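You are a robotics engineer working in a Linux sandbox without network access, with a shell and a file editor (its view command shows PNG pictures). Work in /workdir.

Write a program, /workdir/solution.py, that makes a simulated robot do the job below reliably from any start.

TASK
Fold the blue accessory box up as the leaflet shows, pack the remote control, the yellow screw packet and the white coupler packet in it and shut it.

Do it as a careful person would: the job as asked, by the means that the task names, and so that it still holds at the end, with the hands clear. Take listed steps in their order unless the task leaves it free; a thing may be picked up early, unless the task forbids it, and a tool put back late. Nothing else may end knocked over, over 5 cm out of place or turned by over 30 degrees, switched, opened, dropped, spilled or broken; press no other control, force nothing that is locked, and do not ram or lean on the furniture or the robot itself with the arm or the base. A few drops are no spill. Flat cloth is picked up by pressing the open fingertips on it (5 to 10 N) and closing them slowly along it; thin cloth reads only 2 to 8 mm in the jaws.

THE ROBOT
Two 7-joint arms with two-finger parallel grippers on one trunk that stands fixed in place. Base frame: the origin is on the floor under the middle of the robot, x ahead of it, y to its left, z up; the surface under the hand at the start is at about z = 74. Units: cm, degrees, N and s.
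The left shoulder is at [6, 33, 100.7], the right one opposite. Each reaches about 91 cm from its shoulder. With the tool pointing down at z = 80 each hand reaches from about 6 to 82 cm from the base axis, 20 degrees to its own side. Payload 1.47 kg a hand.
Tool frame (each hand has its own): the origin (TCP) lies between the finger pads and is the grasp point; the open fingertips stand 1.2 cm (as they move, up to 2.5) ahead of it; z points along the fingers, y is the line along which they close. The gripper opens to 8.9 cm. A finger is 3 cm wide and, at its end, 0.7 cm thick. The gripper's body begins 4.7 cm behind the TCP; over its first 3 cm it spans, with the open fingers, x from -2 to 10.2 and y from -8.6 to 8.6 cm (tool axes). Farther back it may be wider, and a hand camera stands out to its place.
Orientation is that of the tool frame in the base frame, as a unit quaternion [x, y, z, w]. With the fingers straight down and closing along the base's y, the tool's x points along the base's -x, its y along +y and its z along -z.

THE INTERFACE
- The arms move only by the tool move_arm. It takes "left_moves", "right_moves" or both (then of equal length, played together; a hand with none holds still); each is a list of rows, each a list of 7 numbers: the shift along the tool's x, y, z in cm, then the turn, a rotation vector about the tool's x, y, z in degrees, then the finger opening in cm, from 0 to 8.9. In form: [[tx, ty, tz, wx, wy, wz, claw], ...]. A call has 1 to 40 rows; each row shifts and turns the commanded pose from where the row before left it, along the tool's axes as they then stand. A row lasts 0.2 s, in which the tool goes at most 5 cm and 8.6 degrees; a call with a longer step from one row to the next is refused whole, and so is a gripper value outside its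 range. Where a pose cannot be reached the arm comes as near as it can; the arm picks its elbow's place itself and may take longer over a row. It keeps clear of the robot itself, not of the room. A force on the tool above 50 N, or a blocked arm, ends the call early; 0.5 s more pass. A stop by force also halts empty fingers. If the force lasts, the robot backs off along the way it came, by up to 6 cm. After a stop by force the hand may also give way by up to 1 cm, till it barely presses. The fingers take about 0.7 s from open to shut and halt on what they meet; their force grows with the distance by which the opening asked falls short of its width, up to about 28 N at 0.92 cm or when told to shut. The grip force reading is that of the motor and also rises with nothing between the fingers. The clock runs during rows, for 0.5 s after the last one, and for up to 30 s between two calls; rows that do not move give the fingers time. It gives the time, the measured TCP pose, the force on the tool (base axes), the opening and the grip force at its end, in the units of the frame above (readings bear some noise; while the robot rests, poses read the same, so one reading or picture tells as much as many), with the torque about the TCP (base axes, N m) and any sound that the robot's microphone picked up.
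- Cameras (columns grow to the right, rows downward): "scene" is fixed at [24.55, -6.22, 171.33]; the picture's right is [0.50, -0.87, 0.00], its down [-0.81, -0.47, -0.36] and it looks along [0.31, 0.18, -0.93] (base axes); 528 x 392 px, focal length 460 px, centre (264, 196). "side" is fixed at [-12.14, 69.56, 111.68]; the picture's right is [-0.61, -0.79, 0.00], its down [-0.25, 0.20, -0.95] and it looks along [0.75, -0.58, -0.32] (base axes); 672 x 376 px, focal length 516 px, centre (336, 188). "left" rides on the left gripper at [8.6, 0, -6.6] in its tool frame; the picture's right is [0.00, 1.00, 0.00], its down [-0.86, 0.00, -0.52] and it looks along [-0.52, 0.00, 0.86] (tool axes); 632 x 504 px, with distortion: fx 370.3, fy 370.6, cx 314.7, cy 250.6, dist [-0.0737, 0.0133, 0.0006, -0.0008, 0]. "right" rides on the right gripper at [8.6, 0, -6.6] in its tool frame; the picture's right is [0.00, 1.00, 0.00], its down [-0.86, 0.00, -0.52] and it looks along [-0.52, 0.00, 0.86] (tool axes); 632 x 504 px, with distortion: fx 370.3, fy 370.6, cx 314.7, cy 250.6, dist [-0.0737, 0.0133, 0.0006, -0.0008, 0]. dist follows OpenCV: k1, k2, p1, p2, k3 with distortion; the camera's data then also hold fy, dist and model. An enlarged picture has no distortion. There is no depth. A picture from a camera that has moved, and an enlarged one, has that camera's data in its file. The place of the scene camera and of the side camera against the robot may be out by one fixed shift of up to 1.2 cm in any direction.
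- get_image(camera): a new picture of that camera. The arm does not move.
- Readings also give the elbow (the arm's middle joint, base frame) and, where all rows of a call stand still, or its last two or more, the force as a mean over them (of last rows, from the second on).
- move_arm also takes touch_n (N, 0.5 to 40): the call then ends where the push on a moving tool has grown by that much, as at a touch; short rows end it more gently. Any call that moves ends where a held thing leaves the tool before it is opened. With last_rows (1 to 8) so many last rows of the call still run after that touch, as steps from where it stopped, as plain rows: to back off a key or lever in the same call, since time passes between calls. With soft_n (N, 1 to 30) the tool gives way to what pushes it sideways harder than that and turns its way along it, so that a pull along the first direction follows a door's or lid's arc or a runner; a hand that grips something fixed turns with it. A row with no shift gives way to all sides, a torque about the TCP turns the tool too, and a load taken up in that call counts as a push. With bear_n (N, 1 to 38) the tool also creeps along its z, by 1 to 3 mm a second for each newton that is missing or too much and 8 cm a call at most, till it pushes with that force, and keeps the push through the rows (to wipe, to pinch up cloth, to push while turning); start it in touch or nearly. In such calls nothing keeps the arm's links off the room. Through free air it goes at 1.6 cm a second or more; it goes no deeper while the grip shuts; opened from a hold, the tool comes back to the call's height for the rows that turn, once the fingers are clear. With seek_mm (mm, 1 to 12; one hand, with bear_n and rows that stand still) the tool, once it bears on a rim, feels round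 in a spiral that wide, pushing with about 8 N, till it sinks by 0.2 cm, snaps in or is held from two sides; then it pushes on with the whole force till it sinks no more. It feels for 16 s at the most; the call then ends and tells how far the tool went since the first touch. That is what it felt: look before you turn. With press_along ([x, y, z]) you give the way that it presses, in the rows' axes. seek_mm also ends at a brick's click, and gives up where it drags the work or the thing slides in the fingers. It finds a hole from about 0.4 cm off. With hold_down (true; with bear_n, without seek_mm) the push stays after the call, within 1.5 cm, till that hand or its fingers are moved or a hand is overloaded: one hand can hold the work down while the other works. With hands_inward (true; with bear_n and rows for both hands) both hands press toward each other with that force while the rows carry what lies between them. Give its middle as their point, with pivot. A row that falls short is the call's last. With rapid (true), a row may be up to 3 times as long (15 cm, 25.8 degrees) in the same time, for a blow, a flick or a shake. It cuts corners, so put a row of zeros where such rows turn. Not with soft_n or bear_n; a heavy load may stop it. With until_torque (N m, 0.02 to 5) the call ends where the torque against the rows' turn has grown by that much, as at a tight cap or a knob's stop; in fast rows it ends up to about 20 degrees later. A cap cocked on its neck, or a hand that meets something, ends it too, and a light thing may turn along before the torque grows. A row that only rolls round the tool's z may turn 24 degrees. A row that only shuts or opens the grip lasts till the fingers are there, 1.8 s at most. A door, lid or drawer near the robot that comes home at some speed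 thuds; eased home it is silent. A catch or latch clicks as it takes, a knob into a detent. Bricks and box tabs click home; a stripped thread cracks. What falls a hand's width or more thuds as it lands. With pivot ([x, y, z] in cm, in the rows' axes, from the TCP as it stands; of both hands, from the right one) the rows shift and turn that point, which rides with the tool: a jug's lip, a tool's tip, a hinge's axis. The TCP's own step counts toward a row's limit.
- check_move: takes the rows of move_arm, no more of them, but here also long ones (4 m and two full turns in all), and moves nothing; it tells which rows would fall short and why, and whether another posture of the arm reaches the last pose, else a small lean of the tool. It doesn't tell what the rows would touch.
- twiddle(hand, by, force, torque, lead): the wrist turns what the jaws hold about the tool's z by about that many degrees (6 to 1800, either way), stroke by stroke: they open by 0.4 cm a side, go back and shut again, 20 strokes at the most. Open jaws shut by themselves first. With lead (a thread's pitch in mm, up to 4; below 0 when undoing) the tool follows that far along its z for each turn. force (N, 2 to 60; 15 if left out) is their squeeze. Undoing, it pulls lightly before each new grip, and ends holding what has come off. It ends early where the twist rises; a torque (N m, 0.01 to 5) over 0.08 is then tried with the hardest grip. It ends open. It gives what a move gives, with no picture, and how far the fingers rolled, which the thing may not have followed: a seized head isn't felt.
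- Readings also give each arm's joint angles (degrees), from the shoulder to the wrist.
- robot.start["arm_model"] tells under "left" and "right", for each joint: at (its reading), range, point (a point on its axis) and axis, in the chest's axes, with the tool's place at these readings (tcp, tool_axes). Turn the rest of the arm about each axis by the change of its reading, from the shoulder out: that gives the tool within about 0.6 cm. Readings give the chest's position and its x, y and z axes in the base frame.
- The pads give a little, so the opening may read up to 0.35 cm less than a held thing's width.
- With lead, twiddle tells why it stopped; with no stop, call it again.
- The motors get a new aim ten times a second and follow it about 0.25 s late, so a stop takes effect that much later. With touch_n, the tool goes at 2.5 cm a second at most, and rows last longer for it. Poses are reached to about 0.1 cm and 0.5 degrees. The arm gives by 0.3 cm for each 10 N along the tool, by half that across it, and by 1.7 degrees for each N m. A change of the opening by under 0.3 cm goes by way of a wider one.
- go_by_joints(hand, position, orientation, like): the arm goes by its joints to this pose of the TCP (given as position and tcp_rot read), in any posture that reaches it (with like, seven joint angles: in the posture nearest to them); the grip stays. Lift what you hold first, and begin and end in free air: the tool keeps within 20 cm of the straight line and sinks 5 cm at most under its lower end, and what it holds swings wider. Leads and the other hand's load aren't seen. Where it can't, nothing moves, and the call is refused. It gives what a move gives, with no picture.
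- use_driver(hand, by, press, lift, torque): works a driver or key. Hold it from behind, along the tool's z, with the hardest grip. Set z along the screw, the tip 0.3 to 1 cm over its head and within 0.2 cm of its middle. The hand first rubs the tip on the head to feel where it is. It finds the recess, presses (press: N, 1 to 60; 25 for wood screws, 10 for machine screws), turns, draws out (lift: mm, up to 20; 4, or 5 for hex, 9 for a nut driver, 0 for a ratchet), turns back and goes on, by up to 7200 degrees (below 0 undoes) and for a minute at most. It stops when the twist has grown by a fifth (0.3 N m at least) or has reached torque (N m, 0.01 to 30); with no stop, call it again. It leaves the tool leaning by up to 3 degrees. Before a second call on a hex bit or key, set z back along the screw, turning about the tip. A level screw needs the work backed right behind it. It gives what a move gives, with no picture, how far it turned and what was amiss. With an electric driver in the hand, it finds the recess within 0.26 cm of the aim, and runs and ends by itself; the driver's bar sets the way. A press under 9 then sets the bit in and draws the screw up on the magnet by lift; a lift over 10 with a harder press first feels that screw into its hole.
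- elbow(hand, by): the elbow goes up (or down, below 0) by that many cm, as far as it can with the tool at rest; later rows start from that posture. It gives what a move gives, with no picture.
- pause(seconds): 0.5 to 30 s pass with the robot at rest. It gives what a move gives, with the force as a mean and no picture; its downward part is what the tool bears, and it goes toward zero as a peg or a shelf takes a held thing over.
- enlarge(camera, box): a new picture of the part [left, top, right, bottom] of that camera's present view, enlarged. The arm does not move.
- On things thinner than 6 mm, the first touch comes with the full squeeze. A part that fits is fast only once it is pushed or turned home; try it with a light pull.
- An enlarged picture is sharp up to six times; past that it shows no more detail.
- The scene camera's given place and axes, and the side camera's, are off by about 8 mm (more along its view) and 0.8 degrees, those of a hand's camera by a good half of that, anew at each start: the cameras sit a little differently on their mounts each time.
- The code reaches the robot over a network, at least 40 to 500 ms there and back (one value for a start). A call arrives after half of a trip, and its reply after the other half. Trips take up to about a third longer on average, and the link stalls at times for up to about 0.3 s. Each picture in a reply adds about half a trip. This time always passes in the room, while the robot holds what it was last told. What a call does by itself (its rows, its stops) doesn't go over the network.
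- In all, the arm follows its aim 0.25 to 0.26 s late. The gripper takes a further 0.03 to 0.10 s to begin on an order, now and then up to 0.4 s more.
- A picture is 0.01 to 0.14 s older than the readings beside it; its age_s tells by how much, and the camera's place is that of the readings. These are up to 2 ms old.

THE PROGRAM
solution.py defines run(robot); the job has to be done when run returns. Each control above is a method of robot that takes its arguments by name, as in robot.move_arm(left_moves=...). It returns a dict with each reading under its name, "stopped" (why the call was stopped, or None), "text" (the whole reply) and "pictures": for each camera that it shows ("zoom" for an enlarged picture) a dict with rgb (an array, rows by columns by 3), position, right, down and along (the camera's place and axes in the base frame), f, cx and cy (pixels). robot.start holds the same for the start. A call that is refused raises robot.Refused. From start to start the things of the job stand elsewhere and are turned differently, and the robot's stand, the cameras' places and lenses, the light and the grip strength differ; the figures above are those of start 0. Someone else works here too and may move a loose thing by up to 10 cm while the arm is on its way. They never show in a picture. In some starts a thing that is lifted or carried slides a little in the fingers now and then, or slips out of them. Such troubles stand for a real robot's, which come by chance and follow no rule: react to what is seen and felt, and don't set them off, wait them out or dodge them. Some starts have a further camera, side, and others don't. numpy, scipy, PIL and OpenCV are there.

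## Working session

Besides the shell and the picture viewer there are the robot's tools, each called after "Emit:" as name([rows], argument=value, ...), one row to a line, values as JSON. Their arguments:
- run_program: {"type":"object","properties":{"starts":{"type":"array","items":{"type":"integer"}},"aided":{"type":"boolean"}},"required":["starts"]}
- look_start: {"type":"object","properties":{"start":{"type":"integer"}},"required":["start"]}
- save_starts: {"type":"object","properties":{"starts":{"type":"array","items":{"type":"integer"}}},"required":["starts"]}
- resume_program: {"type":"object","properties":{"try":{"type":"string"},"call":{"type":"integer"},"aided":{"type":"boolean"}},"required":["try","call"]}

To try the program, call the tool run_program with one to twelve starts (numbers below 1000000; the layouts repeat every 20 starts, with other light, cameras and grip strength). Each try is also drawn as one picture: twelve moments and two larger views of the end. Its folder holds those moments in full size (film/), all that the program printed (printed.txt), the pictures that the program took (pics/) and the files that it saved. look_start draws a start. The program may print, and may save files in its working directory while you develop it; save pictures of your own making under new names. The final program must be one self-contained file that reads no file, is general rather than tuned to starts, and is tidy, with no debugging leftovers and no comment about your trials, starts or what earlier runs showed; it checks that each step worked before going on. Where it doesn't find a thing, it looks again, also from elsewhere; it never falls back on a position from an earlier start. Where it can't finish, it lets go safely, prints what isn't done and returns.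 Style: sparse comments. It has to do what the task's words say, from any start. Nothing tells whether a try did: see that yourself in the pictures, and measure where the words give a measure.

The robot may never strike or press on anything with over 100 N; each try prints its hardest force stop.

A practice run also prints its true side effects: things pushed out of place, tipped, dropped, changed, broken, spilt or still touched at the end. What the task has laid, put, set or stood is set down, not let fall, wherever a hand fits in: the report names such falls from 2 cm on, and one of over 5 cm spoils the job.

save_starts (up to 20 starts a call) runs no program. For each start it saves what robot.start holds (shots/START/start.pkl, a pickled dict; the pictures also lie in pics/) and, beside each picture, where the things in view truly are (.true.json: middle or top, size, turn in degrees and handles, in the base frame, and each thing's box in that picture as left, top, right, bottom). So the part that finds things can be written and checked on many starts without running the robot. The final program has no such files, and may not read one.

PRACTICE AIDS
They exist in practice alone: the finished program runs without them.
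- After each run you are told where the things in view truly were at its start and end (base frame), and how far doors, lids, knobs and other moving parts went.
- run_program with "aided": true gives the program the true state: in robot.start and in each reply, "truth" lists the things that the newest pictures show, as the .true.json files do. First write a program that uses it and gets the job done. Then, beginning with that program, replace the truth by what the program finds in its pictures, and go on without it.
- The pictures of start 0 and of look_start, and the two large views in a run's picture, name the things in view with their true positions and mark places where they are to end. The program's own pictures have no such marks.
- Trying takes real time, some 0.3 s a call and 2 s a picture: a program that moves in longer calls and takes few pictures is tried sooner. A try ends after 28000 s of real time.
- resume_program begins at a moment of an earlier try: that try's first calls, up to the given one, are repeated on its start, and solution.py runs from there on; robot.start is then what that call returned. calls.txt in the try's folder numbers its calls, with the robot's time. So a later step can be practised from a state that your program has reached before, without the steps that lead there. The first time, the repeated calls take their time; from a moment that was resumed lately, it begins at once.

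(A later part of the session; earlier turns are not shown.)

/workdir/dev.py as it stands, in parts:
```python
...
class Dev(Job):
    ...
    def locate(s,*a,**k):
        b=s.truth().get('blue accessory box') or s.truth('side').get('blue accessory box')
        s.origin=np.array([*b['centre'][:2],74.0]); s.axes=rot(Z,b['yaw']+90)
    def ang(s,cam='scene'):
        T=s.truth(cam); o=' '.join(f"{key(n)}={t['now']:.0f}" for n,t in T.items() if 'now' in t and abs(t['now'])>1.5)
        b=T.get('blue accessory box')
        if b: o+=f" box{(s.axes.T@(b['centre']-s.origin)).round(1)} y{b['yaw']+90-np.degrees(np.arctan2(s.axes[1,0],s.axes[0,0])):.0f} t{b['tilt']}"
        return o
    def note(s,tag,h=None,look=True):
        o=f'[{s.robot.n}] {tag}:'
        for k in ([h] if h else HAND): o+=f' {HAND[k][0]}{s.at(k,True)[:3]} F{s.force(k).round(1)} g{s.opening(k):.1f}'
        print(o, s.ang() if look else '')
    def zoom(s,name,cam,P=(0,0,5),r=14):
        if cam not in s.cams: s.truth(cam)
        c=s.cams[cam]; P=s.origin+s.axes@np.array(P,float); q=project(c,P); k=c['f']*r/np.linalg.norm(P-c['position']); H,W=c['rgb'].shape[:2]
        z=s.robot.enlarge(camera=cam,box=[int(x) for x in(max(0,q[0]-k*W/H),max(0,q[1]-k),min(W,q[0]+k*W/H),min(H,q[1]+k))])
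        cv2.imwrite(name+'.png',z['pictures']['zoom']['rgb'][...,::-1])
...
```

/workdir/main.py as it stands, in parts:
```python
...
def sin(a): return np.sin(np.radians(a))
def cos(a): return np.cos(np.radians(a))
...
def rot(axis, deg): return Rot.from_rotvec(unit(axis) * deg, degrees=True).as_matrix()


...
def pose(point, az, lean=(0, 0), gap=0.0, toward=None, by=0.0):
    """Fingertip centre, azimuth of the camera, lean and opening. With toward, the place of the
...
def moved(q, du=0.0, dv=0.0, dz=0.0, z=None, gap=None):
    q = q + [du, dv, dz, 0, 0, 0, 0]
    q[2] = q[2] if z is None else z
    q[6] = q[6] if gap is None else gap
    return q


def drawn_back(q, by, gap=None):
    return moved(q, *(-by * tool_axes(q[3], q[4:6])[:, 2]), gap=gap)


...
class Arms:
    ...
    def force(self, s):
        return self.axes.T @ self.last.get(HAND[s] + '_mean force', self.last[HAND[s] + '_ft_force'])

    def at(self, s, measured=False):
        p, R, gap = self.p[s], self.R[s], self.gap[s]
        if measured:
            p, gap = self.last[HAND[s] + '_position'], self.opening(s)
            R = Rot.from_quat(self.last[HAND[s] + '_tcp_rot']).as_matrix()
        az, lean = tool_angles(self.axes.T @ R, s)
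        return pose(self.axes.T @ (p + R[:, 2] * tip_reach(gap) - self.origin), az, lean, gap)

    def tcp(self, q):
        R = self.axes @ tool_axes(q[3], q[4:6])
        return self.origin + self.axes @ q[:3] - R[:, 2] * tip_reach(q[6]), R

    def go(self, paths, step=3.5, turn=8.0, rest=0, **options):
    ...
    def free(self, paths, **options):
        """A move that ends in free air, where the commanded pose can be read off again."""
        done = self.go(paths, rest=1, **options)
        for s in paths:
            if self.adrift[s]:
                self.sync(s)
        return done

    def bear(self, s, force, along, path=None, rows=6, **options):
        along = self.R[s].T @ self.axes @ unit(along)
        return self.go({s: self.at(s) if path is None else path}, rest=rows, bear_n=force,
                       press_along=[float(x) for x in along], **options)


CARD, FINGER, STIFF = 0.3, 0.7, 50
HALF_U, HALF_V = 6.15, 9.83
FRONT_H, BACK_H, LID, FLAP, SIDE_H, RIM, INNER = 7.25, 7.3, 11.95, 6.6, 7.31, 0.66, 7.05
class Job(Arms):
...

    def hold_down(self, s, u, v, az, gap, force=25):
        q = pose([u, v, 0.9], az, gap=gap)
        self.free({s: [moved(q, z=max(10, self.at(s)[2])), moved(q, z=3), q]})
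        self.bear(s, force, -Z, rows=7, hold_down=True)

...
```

Emit:
resume_program(try="016_start0", call=1, aided=true)

```text
start 0: the program ran to its end; ended at 86 s after 48 calls; force stops 1, the hardest at 50 N; side effects: accessory box right inner is still touched; picture: runs/017_start0/film.png
truly, at the start (base frame, cm): blue accessory box middle [38.7, 15.6, 74.1], turned -89.0 degrees; remote control middle [59.8, -2.4, 75.8], turned -82.0 degrees; blue accessory box inside top [39.1, 15.6, 74.3], turned -89.0 degrees; yellow screw packet middle [60.9, -9.7, 75.8], turned -82.0 degrees; white coupler packet middle [62.0, -17.1, 75.8], turned -82.0 degrees; blue accessory box left outer wall middle [38.4, 29.1, 74.1], turned to 0.0 degrees (shut 90.0, open 0.0); blue accessory box back wall middle [48.5, 15.8, 74.1], turned to -0.0 degrees (shut 90.0, open 0.0); blue accessory box left back ear middle [48.1, 28.1, 74.1], turned to 0.0 degrees (shut 90.0, open 0.0); blue accessory box left wall top middle [38.3, 33.1, 74.1], turned to 0.0 degrees (shut 90.0, open 0.0); blue accessory box front wall middle [28.9, 15.4, 74.1], turned to 0.0 degrees (shut 90.0, open 0.0); blue accessory box left front ear middle [28.7, 27.7, 74.1], turned to -0.0 degrees (shut 90.0, open 0.0); blue accessory box left inner wall middle [38.2, 37.0, 74.1], turned to 0.0 degrees (shut 90.0, open 0.0); blue accessory box lid middle [58.1, 16.0, 74.1], turned to -0.0 degrees (shut 90.0, open 0.0); blue accessory box right inner wall middle [39.1, -5.8, 74.1], turned to 0.0 degrees (shut 90.0, open 0.0); blue accessory box left lid wing middle [57.9, 27.5, 74.1], turned to 0.0 degrees (shut 90.0, open 0.0); red t-shirt middle [37.0, -37.0, 77.3]
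truly, at the end (base frame, cm): blue accessory box middle [39.4, 15.7, 74.2], turned -88.0 degrees; remote control middle [59.9, -2.4, 75.8], turned -82.0 degrees; blue accessory box inside top [39.8, 15.7, 74.3], turned -88.0 degrees; yellow screw packet middle [60.9, -9.7, 75.8], turned -82.0 degrees; white coupler packet middle [62.0, -17.2, 75.8], turned -82.0 degrees; blue accessory box right inner wall middle [40.0, -5.7, 74.1], turned to 0.4 degrees (shut 90.0, open 0.0); blue accessory box right wall top middle [39.9, -1.8, 74.1], turned to -0.3 degrees (shut 90.0, open 0.0); blue accessory box right outer wall middle [39.8, 2.2, 74.1], turned to -0.0 degrees (shut 90.0, open 0.0); blue accessory box right back ear middle [49.4, 3.7, 74.2], turned to 0.3 degrees (shut 90.0, open 0.0); blue accessory box right front ear middle [30.1, 3.1, 74.2], turned to 0.3 degrees (shut 90.0, open 0.0); goods board middle [59.9, -9.9, 74.5], turned -82.0 degrees; blue accessory box left back ear middle [48.6, 28.2, 74.2], turned to 0.1 degrees (shut 90.0, open 0.0); blue accessory box left inner wall middle [38.7, 37.1, 74.2], turned to -0.0 degrees (shut 90.0, open 0.0); blue accessory box right lid wing middle [59.2, 4.8, 74.6], turned to 0.0 degrees (shut 90.0, open 0.0); blue accessory box left lid wing middle [58.4, 27.7, 74.6], turned to 1.3 degrees (shut 90.0, open 0.0); blue accessory box left wall top middle [38.8, 33.1, 74.2], turned to -0.0 degrees (shut 90.0, open 0.0)
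truly, parts that move: blue accessory box left outer wall turns from 90 (shut) to 0 (open) degrees: 0 at the start, 0 to 0.3 on the way, 0 at the end; blue accessory box back wall turns from 90 (shut) to 0 (open) degrees: -0 at the start, -0 to 0.1 on the way, -0 at the end; blue accessory box left back ear turns from 90 (shut) to 0 (open) degrees: 0 at the start, 0 to 0.2 on the way, 0.1 at the end; blue accessory box left wall top turns from 90 (shut) to 0 (open) degrees: 0 at the start, 0 to 0 on the way, -0 at the end; blue accessory box front wall turns from 90 (shut) to 0 (open) degrees: 0 at the start, 0 to 0.3 on the way, 0.1 at the end; blue accessory box left front ear turns from 90 (shut) to 0 (open) degrees: -0 at the start, -0 to 0.1 on the way, 0.1 at the end; blue accessory box left inner wall turns from 90 (shut) to 0 (open) degrees: 0 at the start, 0 to 0 on the way, -0 at the end; blue accessory box lid turns from 90 (shut) to 0 (open) degrees: -0 at the start, -0.1 to 4.1 on the way, 4.1 at the end
[7] edge: r[-14.76  -4.34   0.  ] F[-1.4 -0.1  2.5] g0.0 
[8] edge: r[-14.57  -4.29  -0.02] F[-1.4 -0.5  2.6] g0.0 
[9] edge: r[-14.28  -4.23  -0.02] F[-1.5  0.1  2.8] g0.0 
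[10] edge: r[-14.07  -4.25   0.01] F[-1.   0.5  2.1] g0.0 
[11] edge: r[-13.97  -4.3   -0.01] F[-1.9 -0.6  3.2] g0.0 
[12] edge: r[-13.96  -4.28  -0.  ] F[-5.2 -2.3  6.9] g0.0 
[13] edge: r[-13.93  -4.29  -0.01] F[-7.7 -2.8  8. ] g0.0 
   >> 14 stopped in row 5 (left hand): the force on the tool passed its limit at 50 N (the readings are from after the stop); the commanded pose is now the measured one
[14] pried: r[-13.72  -4.37   0.01] F[-0.9 -0.6 -0.9] g0.0  box[ 0.5 -0.1  0.1] y1 t0
[16] front over: r[-2.31 -6.63  3.83] F[ 0.1 -0.  -0.1] g0.0  box[ 0.5 -0.1  0.1] y1 t0
[19] front done: l[ 4.46 -0.48 12.08] F[ 0.1 -0.5 -0.7] g8.5  box[ 0.5 -0.1  0.1] y1 t0
[27] edge: l[25.29 11.92  0.  ] F[1.5 1.2 3.4] g0.0 
[28] edge: l[25.04 11.85  0.01] F[1.8 0.8 3.2] g0.0 
[29] edge: l[24.79 11.76  0.  ] F[1.  0.9 3.8] g0.0 
[30] edge: l[24.63 11.65 -0.  ] F[3.1 1.7 3.5] g0.0 
[31] edge: l[24.6  11.64 -0.  ] F[5.7 0.7 2. ] g0.0 
[32] pried: l[17.63 11.08 12.73] F[ 0.3 -0.3 -0.5] g0.0 l=4 box[0.2 0.2 0.1] y0 t0
[34] back 75: l[11.07 11.36 15.16] F[-0.8  0.6 -0.7] g0.0  box[0.2 0.2 0.1] y0 t0
   >> 37 stopped in row 3 (right hand): the held thing left the tool; the commanded pose is now the measured one
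[38] back rest: l[21.83 11.23  7.72] F[ 0.6 -0.3  1.2] g0.0 l=4 box[0.2 0.1 0.2] y0 t0
[43] back over: l[-5.42 11.2  10.59] F[-0.1 -0.1 -0. ] g0.0  box[0.  0.1 0.2] y0 t0
[45] back done: l[12.68 25.22 14.72] F[-0.2 -0.2 -0.1] g0.0  box[0.  0.1 0.2] y0 t0
```

```bash
cd /workdir && cat > solution.py <<'E'
import sys; sys.path.insert(0,'/workdir')
from dev import *
def run(robot):
    j=Dev(robot); j.locate(); j.note('start')
    print(j.last['left_joint angles'],j.last['right_joint angles'])
    for i in range(4):
        j.go({-1:moved(j.at(-1),du=0.15)},rest=2); j.note('push',look=False)
    for i in range(10):
        j.go({-1:moved(j.at(-1),dz=0.2,du=0.03)},rest=2); j.note('lift',look=i%2)
E
```

```text
(no output)
```

Emit:
resume_program(try="017_start0", call=12, aided=true)

```text
start 0: the program ran to its end; ended at 42 s after 21 calls; force stops 0; side effects: accessory box is still touched; picture: runs/018_start0/film.png
truly, at the start (base frame, cm): blue accessory box middle [38.7, 15.6, 74.1], turned -89.0 degrees; remote control middle [59.8, -2.4, 75.8], turned -82.0 degrees; blue accessory box inside top [39.1, 15.6, 74.3], turned -89.0 degrees; yellow screw packet middle [60.9, -9.7, 75.8], turned -82.0 degrees; white coupler packet middle [62.0, -17.1, 75.8], turned -82.0 degrees; blue accessory box left outer wall middle [38.4, 29.1, 74.1], turned to 0.0 degrees (shut 90.0, open 0.0); blue accessory box back wall middle [48.5, 15.8, 74.1], turned to -0.0 degrees (shut 90.0, open 0.0); blue accessory box left back ear middle [48.1, 28.1, 74.1], turned to 0.0 degrees (shut 90.0, open 0.0); blue accessory box left wall top middle [38.3, 33.1, 74.1], turned to 0.0 degrees (shut 90.0, open 0.0); blue accessory box front wall middle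 [28.9, 15.4, 74.1], turned to 0.0 degrees (shut 90.0, open 0.0); blue accessory box left front ear middle [28.7, 27.7, 74.1], turned to -0.0 degrees (shut 90.0, open 0.0); blue accessory box left inner wall middle [38.2, 37.0, 74.1], turned to 0.0 degrees (shut 90.0, open 0.0); blue accessory box lid middle [58.1, 16.0, 74.1], turned to -0.0 degrees (shut 90.0, open 0.0); blue accessory box right inner wall middle [39.1, -5.8, 74.1], turned to 0.0 degrees (shut 90.0, open 0.0); blue accessory box left lid wing middle [57.9, 27.5, 74.1], turned to 0.0 degrees (shut 90.0, open 0.0); red t-shirt middle [37.0, -37.0, 77.3]
truly, at the end (base frame, cm): blue accessory box middle [39.2, 15.4, 74.1], turned -88.0 degrees; remote control middle [59.9, -2.4, 75.8], turned -82.0 degrees; blue accessory box inside top [39.6, 15.4, 74.3], turned -88.0 degrees; yellow screw packet middle [60.9, -9.7, 75.8], turned -82.0 degrees; white coupler packet middle [62.0, -17.1, 75.8], turned -82.0 degrees; blue accessory box back wall middle [49.0, 15.8, 74.1], turned to 0.0 degrees (shut 90.0, open 0.0); blue accessory box front wall middle [29.4, 15.1, 74.2], turned to -0.0 degrees (shut 90.0, open 0.0); blue accessory box right front ear middle [30.0, 2.9, 74.2], turned to 0.1 degrees (shut 90.0, open 0.0); blue accessory box right back ear middle [49.3, 3.5, 74.2], turned to 0.1 degrees (shut 90.0, open 0.0); blue accessory box right outer wall middle [39.7, 1.9, 74.2], turned to 0.2 degrees (shut 90.0, open 0.0); blue accessory box left back ear middle [48.5, 28.0, 74.2], turned to 0.2 degrees (shut 90.0, open 0.0); blue accessory box left outer wall middle [38.8, 28.9, 74.2], turned to 0.5 degrees (shut 90.0, open 0.0); blue accessory box lid middle [58.6, 16.1, 74.2], turned to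 -0.0 degrees (shut 90.0, open 0.0); blue accessory box left front ear middle [29.1, 27.4, 74.2], turned to 0.2 degrees (shut 90.0, open 0.0); blue accessory box right wall top middle [39.8, -2.0, 74.2], turned to -0.0 degrees (shut 90.0, open 0.0); blue accessory box left wall top middle [38.6, 32.9, 74.2], turned to -0.0 degrees (shut 90.0, open 0.0)
truly, parts that move: blue accessory box left outer wall turns from 90 (shut) to 0 (open) degrees: 0 at the start, 0 to 0.5 on the way, 0.5 at the end; blue accessory box back wall turns from 90 (shut) to 0 (open) degrees: -0 at the start, -0 to -0 on the way, 0 at the end; blue accessory box left back ear turns from 90 (shut) to 0 (open) degrees: 0 at the start, 0 to 0.2 on the way, 0.2 at the end; blue accessory box left wall top turns from 90 (shut) to 0 (open) degrees: 0 at the start, 0 to 0 on the way, -0 at the end; blue accessory box front wall turns from 90 (shut) to 0 (open) degrees: 0 at the start, 0 to 10.1 on the way, -0 at the end; blue accessory box left front ear turns from 90 (shut) to 0 (open) degrees: -0 at the start, -0 to 0.2 on the way, 0.2 at the end; blue accessory box left inner wall turns from 90 (shut) to 0 (open) degrees: 0 at the start, 0 to 0 on the way, 0 at the end; blue accessory box lid turns from 90 (shut) to 0 (open) degrees: -0 at the start, -0 to -0 on the way, -0 at the end
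[1] start: l[ 4.1  -0.45  0.23] F[-7.4  3.3 23.2] g8.9 r[-14.1   -4.17  -0.  ] F[-2.8 -0.2  4.4] g0.0  box[0.  0.  0.1] y0 t0
[43.8, 14.3, -16.9, 141.4, 9.0, 25.2, 20.3] [50.6, 22.6, 16.0, 126.1, -10.8, 32.7, 163.3]
[3] push: l[ 4.11 -0.45  0.23] F[-7.6  2.8 23.1] g8.9 r[-14.08  -4.18  -0.  ] F[-4.  -0.7  4.8] g0.0 
[4] push: l[ 4.11 -0.46  0.21] F[-8.6  3.2 24.5] g8.9 r[-14.06  -4.16   0.01] F[-7.6 -2.1  7.9] g0.0 
[5] push: l[ 4.17 -0.49  0.24] F[-7.7  3.  24.1] g8.9 r[-13.99  -4.17  -0.01] F[-9.  -1.4  8.2] g0.0 
[6] push: l[ 4.2  -0.48  0.25] F[-6.7  3.2 23.7] g8.9 r[-13.95  -4.17  -0.01] F[-9.5 -1.7  8.8] g0.0 
[7] lift: l[ 4.4  -0.46  0.2 ] F[-4.   2.9 22.9] g8.9 r[-13.76  -4.22   0.02] F[-5.3  0.3  1.6] g0.0 
[8] lift: l[ 4.49 -0.52  0.15] F[-3.1  2.6 22.8] g8.9 r[-13.65  -4.3    0.01] F[-4.5  0.4  0.2] g0.0  box[ 0.3 -0.1  0.1] y1 t0
[10] lift: l[ 4.49 -0.52  0.15] F[-2.7  2.7 23.1] g8.9 r[-13.6   -4.3    0.17] F[-5.  -0.7 -0.3] g0.0 
[11] lift: l[ 4.51 -0.52  0.15] F[-2.7  3.3 23.1] g8.9 r[-13.57  -4.34   0.41] F[-5.6  0.  -0.4] g0.0 fw=3 box[ 0.4 -0.1  0.1] y1 t0
[13] lift: l[ 4.52 -0.5   0.12] F[-2.5  2.6 23.9] g9.0 r[-13.53  -4.35   0.57] F[-5.6  0.5 -0.4] g0.0 
[14] lift: l[ 4.53 -0.5   0.12] F[-2.7  2.9 24.6] g9.0 r[-13.53  -4.37   0.72] F[-4.7 -0.2 -1. ] g0.0 fw=6 box[ 0.4 -0.2  0.1] y1 t0
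[16] lift: l[ 4.53 -0.5   0.12] F[-2.7  2.5 24.2] g9.0 r[-13.5   -4.38   0.96] F[-4.3  0.1 -1.3] g0.0 
[17] lift: l[ 4.54 -0.5   0.13] F[-2.6  2.4 24.2] g9.0 r[-13.47  -4.37   1.15] F[-4.4  0.6 -1.3] g0.0 fw=9 box[ 0.4 -0.2  0.1] y1 t0
[19] lift: l[ 4.54 -0.5   0.13] F[-2.3  2.5 24.5] g9.0 r[-13.43  -4.37   1.34] F[-4.4 -0.3 -1.4] g0.0 
[20] lift: l[ 4.53 -0.5   0.11] F[-2.4  2.6 24.3] g9.0 r[-13.06  -4.32   1.79] F[-0.1  0.1  0.4] g0.0  box[ 0.4 -0.2  0.1] y1 t0
```

```bash
cd /workdir
python3 - <<'E'
s=open('main.py').read()
a=s.index("    def hold_down")
s=s[:a]+'''    def hold_down(self, s, u, v, az, gap, lean=(0, 0), force=24):
        q = pose([u, v, 0.8 + 1.3 * sin(np.hypot(*lean))], az, lean, gap)
        self.free({s: [moved(q, z=max(10, self.at(s)[2])), moved(q, z=3.5), q]})
        self.bear(s, force, -Z, rows=7, hold_down=True)
        slack = np.clip(self.force(s)[:2] / STIFF, -0.8, 0.8)
        self.bear(s, force, -Z, moved(self.at(s), *slack), rows=2, step=0.25, hold_down=True)
        self.note('held', s, False)

    def lift_off(self, s, z=12):
        goal = moved(self.at(s), z=z)
        self.free({s: goal}) or self.free({s: goal})

    def scoop(self, s, edge, inward, az, lean, bite=0.5):
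        """Catches the edge of a flat panel with the shut fingers and leans them in under it."""
        def corner(deep, z, tilt):
            return pose(np.array([*edge, z]) + deep * inward, az, -tilt * inward[:2], 0, inward, FINGER)

        start = corner(-0.7, 0.45, 0)
        self.free({s: [moved(start, z=max(8, self.at(s)[2])), moved(start, z=3), start]})
        self.bear(s, 4, -Z, rows=8)
        z = self.at(s)[2]
        self.go({s: corner(bite, z + 0.03, 0)}, step=0.3, rest=1)
        self.note('edge', s, False)
        self.go({s: [corner(bite + t / 75, z + 0.1 + 1.6 * sin(t), t) for t in np.arange(5, lean + 1, 5)]})
        self.note('scooped', s)

    def front_wall(self):
        self.free({-1: pose([-15, -8, 18], -90), 1: pose([4.2, 3, 18], 360, gap=8.3)})
        self.hold_down(1, 4.0, -0.5, 360, 8.3)
        hinge = np.array([-HALF_U, -4.5, 0.15])
        self.scoop(-1, (-HALF_U - FRONT_H, -4.5), X, -90, 30)

        def under(a, tilt):
            q = pose(hinge + rot(Y, a) @ [-FRONT_H, 0, -0.15], -90, (-tilt, 0), 0, X, FINGER)
            return drawn_back(q, -1.6)

        def push(a, r=5.5):
            k = np.interp(a, [55, 105], [0, 1])
            return pose(hinge + rot(Y, a) @ [-r, -2.5 * k, -0.15], -90, (-10, -20 * k), 0, X, FINGER)
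        self.go({-1: [under(22, 30), under(35, 25), under(48, 18), under(60, 12)]}, step=0.7)
        self.note('front 60', -1)
        self.go({-1: [push(a) for a in (75, 90, 105, 120, 130, 137)]}, step=1, rest=2)
        self.note('front over', -1)
        self.free({-1: [push(a) for a in (120, 105, 90, 70)] + [moved(push(70), du=-2, dv=-4, z=14)]})
        self.lift_off(1)

    def back_wall(self):
        self.free({1: pose([20.6, 16.5, 12], 180), -1: [moved(self.at(-1), z=16), pose([0, 0, 14], -90, (0, -12), 5.5)]})
        self.hold_down(-1, 0, 0, -90, 5.5, (0, -12))
        self.scoop(1, (20.6, 15.1), -Y, 180, 45)

        def push(a):
            p = np.array([HALF_U, np.interp(a, [4, 12, 60], [13.6, 13, 12]), 0.15]) + rot(-Y, a) @ [14.5, 0, 0]
            p[0] += 1.5 * np.interp(a, [10, 60], [0, 1])
            return pose(p, 180, (0, np.interp(a, [10, 40, 80, 120], [45, 55, 55, 30])), 0, -Y, FINGER)
        self.go({1: [push(a) for a in (7, 12, 20, 30)]}, step=1.0, rest=1)
        self.note('back 30', 1)
        self.go({1: [push(a) for a in (40, 50, 60, 70, 76)]}, step=1.5, rest=1)
        self.note('back 75', 1)
        self.free({1: [push(a) for a in (60, 45, 30, 22)]})
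        self.lift_off(-1)
        self.note('back rest', 1)
        self.locate()
        self.hold_down(-1, 0, -21, -90, 8.3)
        self.go({1: [push(a) for a in (30, 40, 50, 60, 75, 90, 105, 120, 130, 138)]}, step=1.5, rest=2)
        self.note('back over', 1)
        self.free({1: [push(a) for a in (125, 110, 95, 80, 68)] + [moved(push(68), dv=12)]})
        self.note('back done', 1)
'''
s=s.replace("0.3, 0.7, 50","0.3, 0.7, 14")
open('main.py','w').write(s)
E
cat > solution.py <<'E'
import sys; sys.path.insert(0,'/workdir')
from dev import *
def run(robot):
    j=Dev(robot); j.locate(); j.front_wall(); j.note('front done',1); j.locate(); j.back_wall(); j.zoom('end','side',r=18)
E
python3 tools/fake.py
```

```text
dry ok 72
```

Emit:
run_program(starts=[0], aided=true)

```text
start 0: the program ran to its end; ended at 83 s after 46 calls; force stops 0; side effects: accessory box right inner is still touched; picture: runs/019_start0/film.png
truly, at the start (base frame, cm): blue accessory box middle [38.7, 15.6, 74.1], turned -89.0 degrees; remote control middle [59.8, -2.4, 75.8], turned -82.0 degrees; blue accessory box inside top [39.1, 15.6, 74.3], turned -89.0 degrees; yellow screw packet middle [60.9, -9.7, 75.8], turned -82.0 degrees; white coupler packet middle [62.0, -17.1, 75.8], turned -82.0 degrees; blue accessory box left outer wall middle [38.4, 29.1, 74.1], turned to 0.0 degrees (shut 90.0, open 0.0); blue accessory box back wall middle [48.5, 15.8, 74.1], turned to -0.0 degrees (shut 90.0, open 0.0); blue accessory box left back ear middle [48.1, 28.1, 74.1], turned to 0.0 degrees (shut 90.0, open 0.0); blue accessory box left wall top middle [38.3, 33.1, 74.1], turned to 0.0 degrees (shut 90.0, open 0.0); blue accessory box front wall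 middle [28.9, 15.4, 74.1], turned to 0.0 degrees (shut 90.0, open 0.0); blue accessory box left front ear middle [28.7, 27.7, 74.1], turned to -0.0 degrees (shut 90.0, open 0.0); blue accessory box left inner wall middle [38.2, 37.0, 74.1], turned to 0.0 degrees (shut 90.0, open 0.0); blue accessory box lid middle [58.1, 16.0, 74.1], turned to -0.0 degrees (shut 90.0, open 0.0); blue accessory box right inner wall middle [39.1, -5.8, 74.1], turned to 0.0 degrees (shut 90.0, open 0.0); blue accessory box left lid wing middle [57.9, 27.5, 74.1], turned to 0.0 degrees (shut 90.0, open 0.0); red t-shirt middle [37.0, -37.0, 77.3]
truly, at the end (base frame, cm): blue accessory box middle [38.8, 15.6, 74.2], turned -89.0 degrees; remote control middle [59.8, -2.5, 75.8], turned -82.0 degrees; blue accessory box inside top [39.2, 15.6, 74.3], turned -89.0 degrees; yellow screw packet middle [60.9, -9.8, 75.8], turned -82.0 degrees; white coupler packet middle [62.0, -17.2, 75.8], turned -82.0 degrees; blue accessory box right inner wall middle [39.2, -5.8, 74.1], turned to 0.4 degrees (shut 90.0, open 0.0); blue accessory box right wall top middle [39.1, -1.9, 74.1], turned to -0.3 degrees (shut 90.0, open 0.0); blue accessory box right outer wall middle [39.0, 2.1, 74.1], turned to -0.0 degrees (shut 90.0, open 0.0); blue accessory box right back ear middle [48.7, 3.5, 74.2], turned to 0.0 degrees (shut 90.0, open 0.0); blue accessory box right front ear middle [29.3, 3.2, 74.2], turned to 0.0 degrees (shut 90.0, open 0.0); blue accessory box left inner wall middle [38.4, 37.0, 74.2], turned to -0.0 degrees (shut 90.0, open 0.0); blue accessory box left back ear middle [48.2, 28.1, 74.2], turned to 0.0 degrees (shut 90.0, open 0.0); goods board middle [59.9, -9.9, 74.5],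 turned -82.0 degrees; blue accessory box left wall top middle [38.4, 33.1, 74.2], turned to -0.0 degrees (shut 90.0, open 0.0); blue accessory box left lid wing middle [58.0, 27.4, 74.2], turned to 0.0 degrees (shut 90.0, open 0.0); blue accessory box right lid wing middle [58.4, 4.5, 74.2], turned to 0.1 degrees (shut 90.0, open 0.0)
truly, parts that move: blue accessory box left outer wall turns from 90 (shut) to 0 (open) degrees: 0 at the start, 0 to 0.1 on the way, 0 at the end; blue accessory box back wall turns from 90 (shut) to 0 (open) degrees: -0 at the start, -0 to 0.1 on the way, 0 at the end; blue accessory box left back ear turns from 90 (shut) to 0 (open) degrees: 0 at the start, 0 to 0 on the way, 0 at the end; blue accessory box left wall top turns from 90 (shut) to 0 (open) degrees: 0 at the start, 0 to 0 on the way, -0 at the end; blue accessory box front wall turns from 90 (shut) to 0 (open) degrees: 0 at the start, 0 to 0.1 on the way, 0.1 at the end; blue accessory box left front ear turns from 90 (shut) to 0 (open) degrees: -0 at the start, -0 to -0 on the way, 0 at the end; blue accessory box left inner wall turns from 90 (shut) to 0 (open) degrees: 0 at the start, 0 to 0 on the way, -0 at the end; blue accessory box lid turns from 90 (shut) to 0 (open) degrees: -0 at the start, -0.1 to -0 on the way, -0 at the end
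[5] held: l[ 3.96 -0.45  0.22] F[-0.5  2.7 22.5] g8.8 
[8] edge: r[-14.04  -4.53  -0.01] F[-5.6  0.9  3.2] g0.0 
[9] scooped: r[-13.06  -4.57   0.51] F[ 0.8 -0.1  0.5] g0.0  box[0.  0.  0.1] y0 t0
[11] front 60: r[-10.37  -4.5    4.57] F[ 0.2  0.2 -0.6] g0.0  box[0.  0.  0.1] y0 t0
[13] front over: r[-3.03 -7.14  3.78] F[-0.1  0.1 -0.2] g0.0  box[0.  0.  0.1] y0 t0
   >> 16 stopped in row 3 (left hand): the held thing left the tool; the commanded pose is now the measured one
[17] front done: l[ 3.72 -0.42 11.73] F[-0.3 -0.2 -0.4] g8.3  box[0.  0.  0.2] y0 t0
[23] held: r[ 0.   -0.06  0.55] F[-2.3 -0.8 22.4] g5.8 
[26] edge: l[20.6  15.79  0.01] F[-2.3  5.8  4.9] g0.0 
[27] scooped: l[20.59 14.47  0.62] F[-0.2  0.6  2.2] g0.0  box[ 0.1 -0.   0.1] y0 t0
[29] back 30: l[19.29 13.08  6.59] F[ 0.1  0.4 -0.6] g0.0  box[ 0.1 -0.   0.1] y0 t0
[31] back 75: l[11.05 12.47 13.31] F[-0.  -0.5 -0.2] g0.0  box[ 0.1 -0.   0.1] y0 t0
   >> 34 stopped in row 3 (right hand): the held thing left the tool; the commanded pose is now the measured one
[35] back rest: l[20.03 13.14  4.75] F[-0.7  0.1  0.2] g0.0  box[ 0.1 -0.   0.1] y0 t0
[40] held: r[  0.01 -21.26   0.23] F[-1.5 -0.9 23. ] g8.8 
[41] back over: l[-3.12 12.59  9.58] F[-0.   0.3 -0.1] g0.0  box[0.  0.  0.2] y0 t0
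[43] back done: l[13.03 24.62 13.13] F[ 0.2 -1.  -0.4] g0.0  box[0.  0.  0.2] y0 t0
```

```bash
cd /workdir && cat > solution.py <<'E'
import sys; sys.path.insert(0,'/workdir')
from dev import *
def run(robot):
    j=Dev(robot); j.locate(); s=-1
    def corner(deep, z, tilt): return pose(np.array([-13.4,-4.5,z]) + deep * X, -90, (-tilt,0), 0, X, FINGER)
    j.p[s],j.R[s]=j.tcp(corner(0.5,0.02,0))
    for z,t,d in ((0.15,0,.5),(0.3,0,.55),(0.45,2,.6),(0.6,5,.65),(0.7,8,.7),(0.8,12,.7),(0.9,16,.75),(1.0,20,.8),(1.1,25,.8),(1.2,30,.9),(1.3,30,1.2),(1.5,30,1.6)):
        j.go({s:corner(d,z,t)},turn=1.5,rest=2); q=j.at(s,True); print(z,t,'C',q[:3]+0.7*np.array([cos(t),0,sin(t)]),q[4:6],j.force(s).round(1),j.ang())
    j.zoom('end','side',(-13,-4,1),6)
E
```

```text
(no output)
```

Emit:
resume_program(try="019_start0", call=8, aided=true)

```text
start 0: the program ran to its end; ended at 41 s after 27 calls; force stops 1, the hardest at 50 N; side effects: accessory box is still touched; picture: runs/020_start0/film.png
truly, at the start (base frame, cm): blue accessory box middle [38.7, 15.6, 74.1], turned -89.0 degrees; remote control middle [59.8, -2.4, 75.8], turned -82.0 degrees; blue accessory box inside top [39.1, 15.6, 74.3], turned -89.0 degrees; yellow screw packet middle [60.9, -9.7, 75.8], turned -82.0 degrees; white coupler packet middle [62.0, -17.1, 75.8], turned -82.0 degrees; blue accessory box left outer wall middle [38.4, 29.1, 74.1], turned to 0.0 degrees (shut 90.0, open 0.0); blue accessory box back wall middle [48.5, 15.8, 74.1], turned to -0.0 degrees (shut 90.0, open 0.0); blue accessory box left back ear middle [48.1, 28.1, 74.1], turned to 0.0 degrees (shut 90.0, open 0.0); blue accessory box left wall top middle [38.3, 33.1, 74.1], turned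 to 0.0 degrees (shut 90.0, open 0.0); blue accessory box front wall middle [28.9, 15.4, 74.1], turned to 0.0 degrees (shut 90.0, open 0.0); blue accessory box left front ear middle [28.7, 27.7, 74.1], turned to -0.0 degrees (shut 90.0, open 0.0); blue accessory box left inner wall middle [38.2, 37.0, 74.1], turned to 0.0 degrees (shut 90.0, open 0.0); blue accessory box lid middle [58.1, 16.0, 74.1], turned to -0.0 degrees (shut 90.0, open 0.0); blue accessory box right inner wall middle [39.1, -5.8, 74.1], turned to 0.0 degrees (shut 90.0, open 0.0); blue accessory box left lid wing middle [57.9, 27.5, 74.1], turned to 0.0 degrees (shut 90.0, open 0.0); red t-shirt middle [37.0, -37.0, 77.3]
truly, at the end (base frame, cm): blue accessory box middle [38.9, 15.7, 74.1], turned -88.0 degrees; remote control middle [59.8, -2.4, 75.8], turned -82.0 degrees; blue accessory box inside top [39.3, 15.7, 74.3], turned -88.0 degrees; yellow screw packet middle [60.9, -9.7, 75.8], turned -82.0 degrees; white coupler packet middle [62.0, -17.1, 75.8], turned -82.0 degrees; blue accessory box back wall middle [48.7, 15.9, 74.1], turned to 0.0 degrees (shut 90.0, open 0.0); blue accessory box front wall middle [29.1, 15.4, 74.2], turned to 0.1 degrees (shut 90.0, open 0.0); blue accessory box right front ear middle [29.5, 3.1, 74.2], turned to -0.0 degrees (shut 90.0, open 0.0); blue accessory box right back ear middle [48.9, 3.7, 74.2], turned to 0.1 degrees (shut 90.0, open 0.0); blue accessory box right outer wall middle [39.2, 2.2, 74.2], turned to 0.0 degrees (shut 90.0, open 0.0); blue accessory box left back ear middle [48.2, 28.2, 74.2], turned to 0.2 degrees (shut 90.0, open 0.0); blue accessory box left outer wall middle [38.5, 29.2, 74.2], turned to 0.1 degrees (shut 90.0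, open 0.0); blue accessory box lid middle [58.3, 16.2, 74.1], turned to 0.0 degrees (shut 90.0, open 0.0); blue accessory box right wall top middle [39.3, -1.8, 74.2], turned to -0.0 degrees (shut 90.0, open 0.0); blue accessory box left front ear middle [28.9, 27.7, 74.2], turned to 0.0 degrees (shut 90.0, open 0.0); blue accessory box left wall top middle [38.4, 33.1, 74.2], turned to -0.0 degrees (shut 90.0, open 0.0)
truly, parts that move: blue accessory box left outer wall turns from 90 (shut) to 0 (open) degrees: 0 at the start, 0 to 0.1 on the way, 0.1 at the end; blue accessory box back wall turns from 90 (shut) to 0 (open) degrees: -0 at the start, -0 to -0 on the way, 0 at the end; blue accessory box left back ear turns from 90 (shut) to 0 (open) degrees: 0 at the start, 0 to 0.2 on the way, 0.2 at the end; blue accessory box left wall top turns from 90 (shut) to 0 (open) degrees: 0 at the start, 0 to 0 on the way, -0 at the end; blue accessory box front wall turns from 90 (shut) to 0 (open) degrees: 0 at the start, 0 to 6.5 on the way, 0.1 at the end; blue accessory box left front ear turns from 90 (shut) to 0 (open) degrees: -0 at the start, -0 to -0 on the way, 0 at the end; blue accessory box left inner wall turns from 90 (shut) to 0 (open) degrees: 0 at the start, 0 to 0 on the way, 0 at the end; blue accessory box lid turns from 90 (shut) to 0 (open) degrees: -0 at the start, -0 to -0 on the way, 0 at the end
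0.15 0 C [-13.32  -4.53   0.02] [ 0.32 -0.  ] [-5.6  0.6  1. ]  box[0.  0.  0.1] y0 t0
0.3 0 C [-13.3   -4.54   0.03] [0.41 0.08] [-6.6  0.7  0.1]  box[0.  0.  0.1] y0 t0
0.45 2 C [-13.25  -4.58   0.15] [-1.3   0.17] [-6.7  0.6 -0.2]  box[0.  0.  0.1] y0 t0
0.6 5 C [-13.21  -4.58   0.27] [-4.78  0.13] [-6.4 -0.9 -0.2] fw=2 box[0.  0.  0.1] y0 t0
0.7 8 C [-13.18  -4.6    0.46] [-7.46  0.06] [-6.4 -0.2 -0.3] fw=3 box[0.  0.  0.1] y0 t0
0.8 12 C [-13.15  -4.62   0.43] [-11.2    0.11] [-6.4 -0.9 -0.4] fw=3 box[ 0.1 -0.   0.1] y0 t0
0.9 16 C [-13.1   -4.62   0.53] [-15.76   0.29] [-6.9 -1.9 -0.3] fw=4 box[ 0.1 -0.   0.1] y0 t0
1.0 20 C [-13.08  -4.59   0.72] [-19.55   0.32] [-7.2 -2.  -0.7] fw=5 box[ 0.1 -0.   0.1] y1 t0
1.1 25 C [-13.04  -4.59   0.91] [-24.65   0.22] [-7.5 -0.8 -0.6] fw=6 box[ 0.1 -0.   0.1] y1 t0
1.2 30 C [-13.03  -4.59   1.  ] [-29.66   0.24] [-7.9 -1.4 -0.5] fw=6 box[ 0.1 -0.   0.1] y1 t0
1.3 30 C [-12.89  -4.55   1.07] [-29.48   0.33] [-12.2  -1.9   0.1] fw=6 box[ 0.2 -0.   0.1] y1 t0
   >> 24 stopped in row 2 (left hand): the force on the tool passed its limit at 50 N (the readings are from after the stop); the commanded pose is now the measured one
1.5 30 C [-12.64  -4.63   1.15] [-29.56   0.42] [-0.2  0.   0.4]  box[0.2 0.1 0.1] y1 t0
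```

```bash
cd /workdir
python3 - <<'E'
s=open('main.py').read()
a=s.index("    def hold_down")
s=s[:a]+'''    def hold_down(self, s, u, v, az, gap, lean=(0, 0), force=26, brace=(0, 0)):
        q = pose([u, v, 0.8 + 1.3 * sin(np.hypot(*lean))], az, lean, gap)
        self.free({s: [moved(q, z=max(10, self.at(s)[2])), moved(q, z=3.5), q]})
        self.bear(s, force, -Z, rows=7, hold_down=True)
        slack = np.clip((self.force(s)[:2] + brace) / STIFF, -1.2, 1.2)
        self.bear(s, force, -Z, moved(self.at(s), *slack), rows=2, step=0.25, hold_down=True)
        self.note('held', s, False)

    def lift_off(self, s, z=12):
        goal = moved(self.at(s), z=z)
        self.free({s: goal}) or self.free({s: goal})

    def pry(self, s, edge, inward, radius, az, force, top):
        """Bends a flat panel up by the friction of the shut fingers on its edge, and lets it spring back."""
        def corner(a, deep, z=0.0):
            p = np.array([*edge, z]) + radius * inward + (radius - deep) * (sin(a) * Z - cos(a) * inward)
            return pose(p, az, (0, 0), 0, inward, FINGER)

        start = corner(0, -0.7, 0.45)
        self.free({s: [moved(start, z=max(8, self.at(s)[2])), moved(start, z=3), start]})
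        self.bear(s, 4, -Z, rows=8)
        z, deep = self.at(s)[2] + 0.03, 0.1
        for _ in range(4):
            deep += 0.3
            self.go({s: corner(0, deep, z)}, step=0.3, rest=2)
            push = -self.force(s) @ inward - 0.4 * self.force(s)[2]
            self.note('edge', s, False)
            if push > 2.5:
                break
        deep += (force - push) / STIFF
        path, a = [corner(0, deep, z + 0.1)], 0
        while a < top:
            a += np.degrees(np.interp(radius * sin(a), [0, 1, 2], [0.25, 0.4, 0.6]) / radius)
            path.append(corner(a, deep, z + 0.1))
        self.go({s: path})
        self.note('pried', s)
        self.free({s: [corner(0.8 * top, deep), corner(0.6 * top, -0.3), corner(0.4 * top, -1.5)]}, step=1)
        self.note('sprung', s)

    def front_wall(self):
        self.free({-1: pose([-15, -8, 18], -90), 1: pose([4.2, 3, 18], 360, gap=8)})
        self.hold_down(1, 4.0, -1, 360, 8, brace=(-6, 0))
        hinge = np.array([-HALF_U, -4, 0.15])
        self.pry(-1, (-HALF_U - FRONT_H, -4), X, FRONT_H, -90, 12, 45)

        def under(a, tilt, out=0):
            q = pose(hinge + rot(Y, a) @ [-FRONT_H - out, 0, -0.15], -90, (-tilt, 0), 0, X, FINGER)
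            return drawn_back(q, -1.6)

        def push(a, r=5.5):
            k = np.interp(a, [55, 105], [0, 1])
            return pose(hinge + rot(Y, a) @ [-r, -3 * k, -0.15], -90, (-10, -20 * k), 0, X, FINGER)
        self.go({-1: [under(18, 15, 1), under(18, 15), under(33, 15), under(48, 15), under(60, 12)]}, step=0.7)
        self.note('front 60', -1)
        self.go({-1: [push(a) for a in (75, 90, 105, 120, 130, 137)]}, step=1, rest=2)
        self.note('front over', -1)
        self.free({-1: [push(a) for a in (120, 105, 90, 70)] + [moved(push(70), du=-2, dv=-4, z=14)]})
        self.lift_off(1)

    def back_wall(self):
        self.free({1: pose([20, 16.5, 12], 180), -1: [moved(self.at(-1), z=16), pose([17, -4, 12], -90, (-15, -15), 0)]})
        self.hold_down(-1, 17, -4, -90, 0, (-15, -15), brace=(0, 4))
        self.pry(1, (20.4, 15.1), -Y, 6.4, 180, 9, 48)
        self.lift_off(-1)
        self.locate()
        self.hold_down(-1, 0, 0, -90, 5.5, (0, -12), 20)

        def push(a):
            p = np.array([HALF_U, np.interp(a, [4, 12, 60], [14, 13, 12]), 0.15]) + rot(-Y, a) @ [14.5, 0, 0]
            p[0] += 1.5 * np.interp(a, [10, 60], [0, 1])
            return pose(p, 180, (0, np.interp(a, [10, 40, 80, 120], [40, 55, 55, 30])), 0, -Y, FINGER)
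        self.free({1: [moved(push(3.8), dv=2.5, dz=2), moved(push(3.8), dv=2.5)]})
        self.go({1: [push(a) for a in (3.8, 7, 12, 20, 30)]}, step=0.7, rest=1)
        self.note('back 30', 1)
        self.go({1: [push(a) for a in (40, 50, 60, 70, 76)]}, step=1.5, rest=1)
        self.note('back 75', 1)
        self.free({1: [push(a) for a in (60, 45, 30, 22)]})
        self.lift_off(-1)
        self.note('back rest', 1)
        self.locate()
        self.hold_down(-1, 0, -21, -90, 8)
        self.go({1: [push(a) for a in (30, 40, 50, 60, 75, 90, 105, 120, 130, 138)]}, step=1.5, rest=2)
        self.note('back over', 1)
        self.free({1: [push(a) for a in (125, 110, 95, 80, 68)] + [moved(push(68), dv=12)]})
        self.note('back done', 1)
'''
s=s.replace("0.3, 0.7, 14","0.3, 0.7, 16")
open('main.py','w').write(s)
E
cat > solution.py <<'E'
import sys; sys.path.insert(0,'/workdir')
from dev import *
def run(robot):
    j=Dev(robot); j.locate(); j.front_wall(); j.note('front done',1); j.locate(); j.back_wall(); j.zoom('end','side',r=18)
E
python3 tools/fake.py
```

```text
dry ok 98
```

Emit:
run_program(starts=[0], aided=true)

```text
start 0: the program ran to its end; ended at 103 s after 56 calls; force stops 0; side effects: accessory box right inner is still touched; picture: runs/021_start0/film.png
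truly, at the start (base frame, cm): blue accessory box middle [38.7, 15.6, 74.1], turned -89.0 degrees; remote control middle [59.8, -2.4, 75.8], turned -82.0 degrees; blue accessory box inside top [39.1, 15.6, 74.3], turned -89.0 degrees; yellow screw packet middle [60.9, -9.7, 75.8], turned -82.0 degrees; white coupler packet middle [62.0, -17.1, 75.8], turned -82.0 degrees; blue accessory box left outer wall middle [38.4, 29.1, 74.1], turned to 0.0 degrees (shut 90.0, open 0.0); blue accessory box back wall middle [48.5, 15.8, 74.1], turned to -0.0 degrees (shut 90.0, open 0.0); blue accessory box left back ear middle [48.1, 28.1, 74.1], turned to 0.0 degrees (shut 90.0, open 0.0); blue accessory box left wall top middle [38.3, 33.1, 74.1], turned to 0.0 degrees (shut 90.0, open 0.0); blue accessory box front wall middle [28.9, 15.4, 74.1], turned to 0.0 degrees (shut 90.0, open 0.0); blue accessory box left front ear middle [28.7, 27.7, 74.1], turned to -0.0 degrees (shut 90.0, open 0.0); blue accessory box left inner wall middle [38.2, 37.0, 74.1], turned to 0.0 degrees (shut 90.0, open 0.0); blue accessory box lid middle [58.1, 16.0, 74.1], turned to -0.0 degrees (shut 90.0, open 0.0); blue accessory box right inner wall middle [39.1, -5.8, 74.1], turned to 0.0 degrees (shut 90.0, open 0.0); blue accessory box left lid wing middle [57.9, 27.5, 74.1], turned to 0.0 degrees (shut 90.0, open 0.0); red t-shirt middle [37.0, -37.0, 77.3]
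truly, at the end (base frame, cm): blue accessory box middle [39.1, 15.9, 74.2], turned -88.0 degrees; remote control middle [59.8, -2.4, 75.8], turned -82.0 degrees; blue accessory box inside top [39.5, 15.9, 74.3], turned -88.0 degrees; yellow screw packet middle [60.9, -9.7, 75.8], turned -82.0 degrees; white coupler packet middle [62.0, -17.1, 75.8], turned -82.0 degrees; blue accessory box right inner wall middle [39.7, -5.5, 74.1], turned to 0.4 degrees (shut 90.0, open 0.0); blue accessory box right wall top middle [39.6, -1.6, 74.1], turned to -0.4 degrees (shut 90.0, open 0.0); blue accessory box right outer wall middle [39.5, 2.4, 74.1], turned to -0.0 degrees (shut 90.0, open 0.0); blue accessory box right front ear middle [32.0, 3.5, 77.4], turned to -1.3 degrees (shut 90.0, open 0.0); blue accessory box right back ear middle [49.1, 3.9, 74.2], turned to 0.1 degrees (shut 90.0, open 0.0); blue accessory box left inner wall middle [38.6, 37.3, 74.2], turned to -0.0 degrees (shut 90.0, open 0.0); blue accessory box left back ear middle [48.5, 28.4, 74.2], turned to 0.1 degrees (shut 90.0, open 0.0); goods board middle [59.9, -9.8, 74.5], turned -82.0 degrees; blue accessory box left wall top middle [38.7, 33.4, 74.2], turned to -0.0 degrees (shut 90.0, open 0.0); blue accessory box left lid wing middle [58.3, 27.7, 75.1], turned to 20.8 degrees (shut 90.0, open 0.0); blue accessory box right lid wing middle [58.9, 5.0, 74.2], turned to 0.5 degrees (shut 90.0, open 0.0)
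truly, parts that move: blue accessory box left outer wall turns from 90 (shut) to 0 (open) degrees: 0 at the start, 0 to 0.1 on the way, 0 at the end; blue accessory box back wall turns from 90 (shut) to 0 (open) degrees: -0 at the start, -0.1 to 0.1 on the way, 0 at the end; blue accessory box left back ear turns from 90 (shut) to 0 (open) degrees: 0 at the start, 0 to 0.1 on the way, 0.1 at the end; blue accessory box left wall top turns from 90 (shut) to 0 (open) degrees: 0 at the start, 0 to 0 on the way, -0 at the end; blue accessory box front wall turns from 90 (shut) to 0 (open) degrees: 0 at the start, 0 to 135.3 on the way, 69.7 at the end; blue accessory box left front ear turns from 90 (shut) to 0 (open) degrees: -0 at the start, -1.6 to -0 on the way, -1.3 at the end; blue accessory box left inner wall turns from 90 (shut) to 0 (open) degrees: 0 at the start, 0 to 0 on the way, -0 at the end; blue accessory box lid turns from 90 (shut) to 0 (open) degrees: -0 at the start, -0.1 to 0.1 on the way, -0.1 at the end
[5] held: l[ 3.98 -0.95  0.22] F[ 4.2  3.3 24. ] g8.5 
[8] edge: r[-14.05  -4.04   0.  ] F[-4.1  0.5  3.2] g0.0 
   >> 9 right hand out of reach, approached as far as the arm can: row 11 (row 11: the arm would meet the other arm; short by 0.5 cm and 0.0 degrees)
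[9] pried: r[-13.28  -4.14   2.82] F[-11.6  -0.7   1.4] g0.0 fw=23 box[ 0.1 -0.   0.1] y1 t0
[11] sprung: r[-16.27  -4.01   1.17] F[0.  0.2 0.7] g0.0 fw=7 box[ 0.1 -0.   0.1] y1 t0
[13] front 60: r[-11.16  -3.95   5.05] F[-14.2  -7.6  13. ] g0.0 fw=51 box[ 0.1 -0.   0.1] y1 t0
[15] front over: r[-3.17 -6.95  3.95] F[-5.2 -0.8  2.6] g0.0 rfe=-2 fw=135 lfe=-2 box[ 0.1 -0.1  0.1] y1 t0
   >> 18 stopped in row 3 (left hand): the held thing left the tool; the commanded pose is now the measured one
[19] front done: l[ 3.74 -0.88 11.52] F[-0.2  0.1 -0.8] g8.0 fw=70 box[ 0.1 -0.1  0.1] y1 t0
[25] held: r[17.57 -3.73  0.65] F[-3.5 -4.8 25.2] g0.0 
[28] edge: l[20.39 15.87 -0.02] F[-1.   5.9  4.6] g0.0 
[29] pried: l[20.4  13.59  4.73] F[-3.2  9.2  9.6] g0.0 llw=48 box[0.3 0.3 0.2] y0 t0
[31] sprung: l[20.44 16.91  2.4 ] F[ 0.3 -0.2 -0.5] g0.0 llw=21 box[0.3 0.3 0.2] y0 t0
[37] held: r[-0.12  0.22  0.57] F[-1.6 -0.  18.9] g5.7 
[39] back 30: l[19.23 13.17  6.86] F[ 0.4 -0.   0.7] g0.0 fw=70 llw=21 box[0.1 0.1 0.1] y0 t0
[41] back 75: l[11.13 12.54 13.61] F[-0.5 -0.5  1.6] g0.0 fw=70 llw=21 box[0.1 0.1 0.1] y0 t0
   >> 44 stopped in row 3 (right hand): the held thing left the tool; the commanded pose is now the measured one
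[45] back rest: l[19.81 13.32  5.05] F[-0.5  0.6  0. ] g0.0 llw=21 fw=70 box[0.1 0.1 0.1] y0 t0
[50] held: r[ -0.08 -21.21   0.19] F[-2.4 -2.  25.4] g8.5 
[51] back over: l[-3.37 12.73  9.38] F[-0.2 -0.1  0. ] g0.0 fw=70 box[0.  0.  0.2] y0 t0
[53] back done: l[12.89 24.65 13.1 ] F[ 0.   0.3 -0.8] g0.0 llw=21 box[0.  0.  0.2] y0 t0
```

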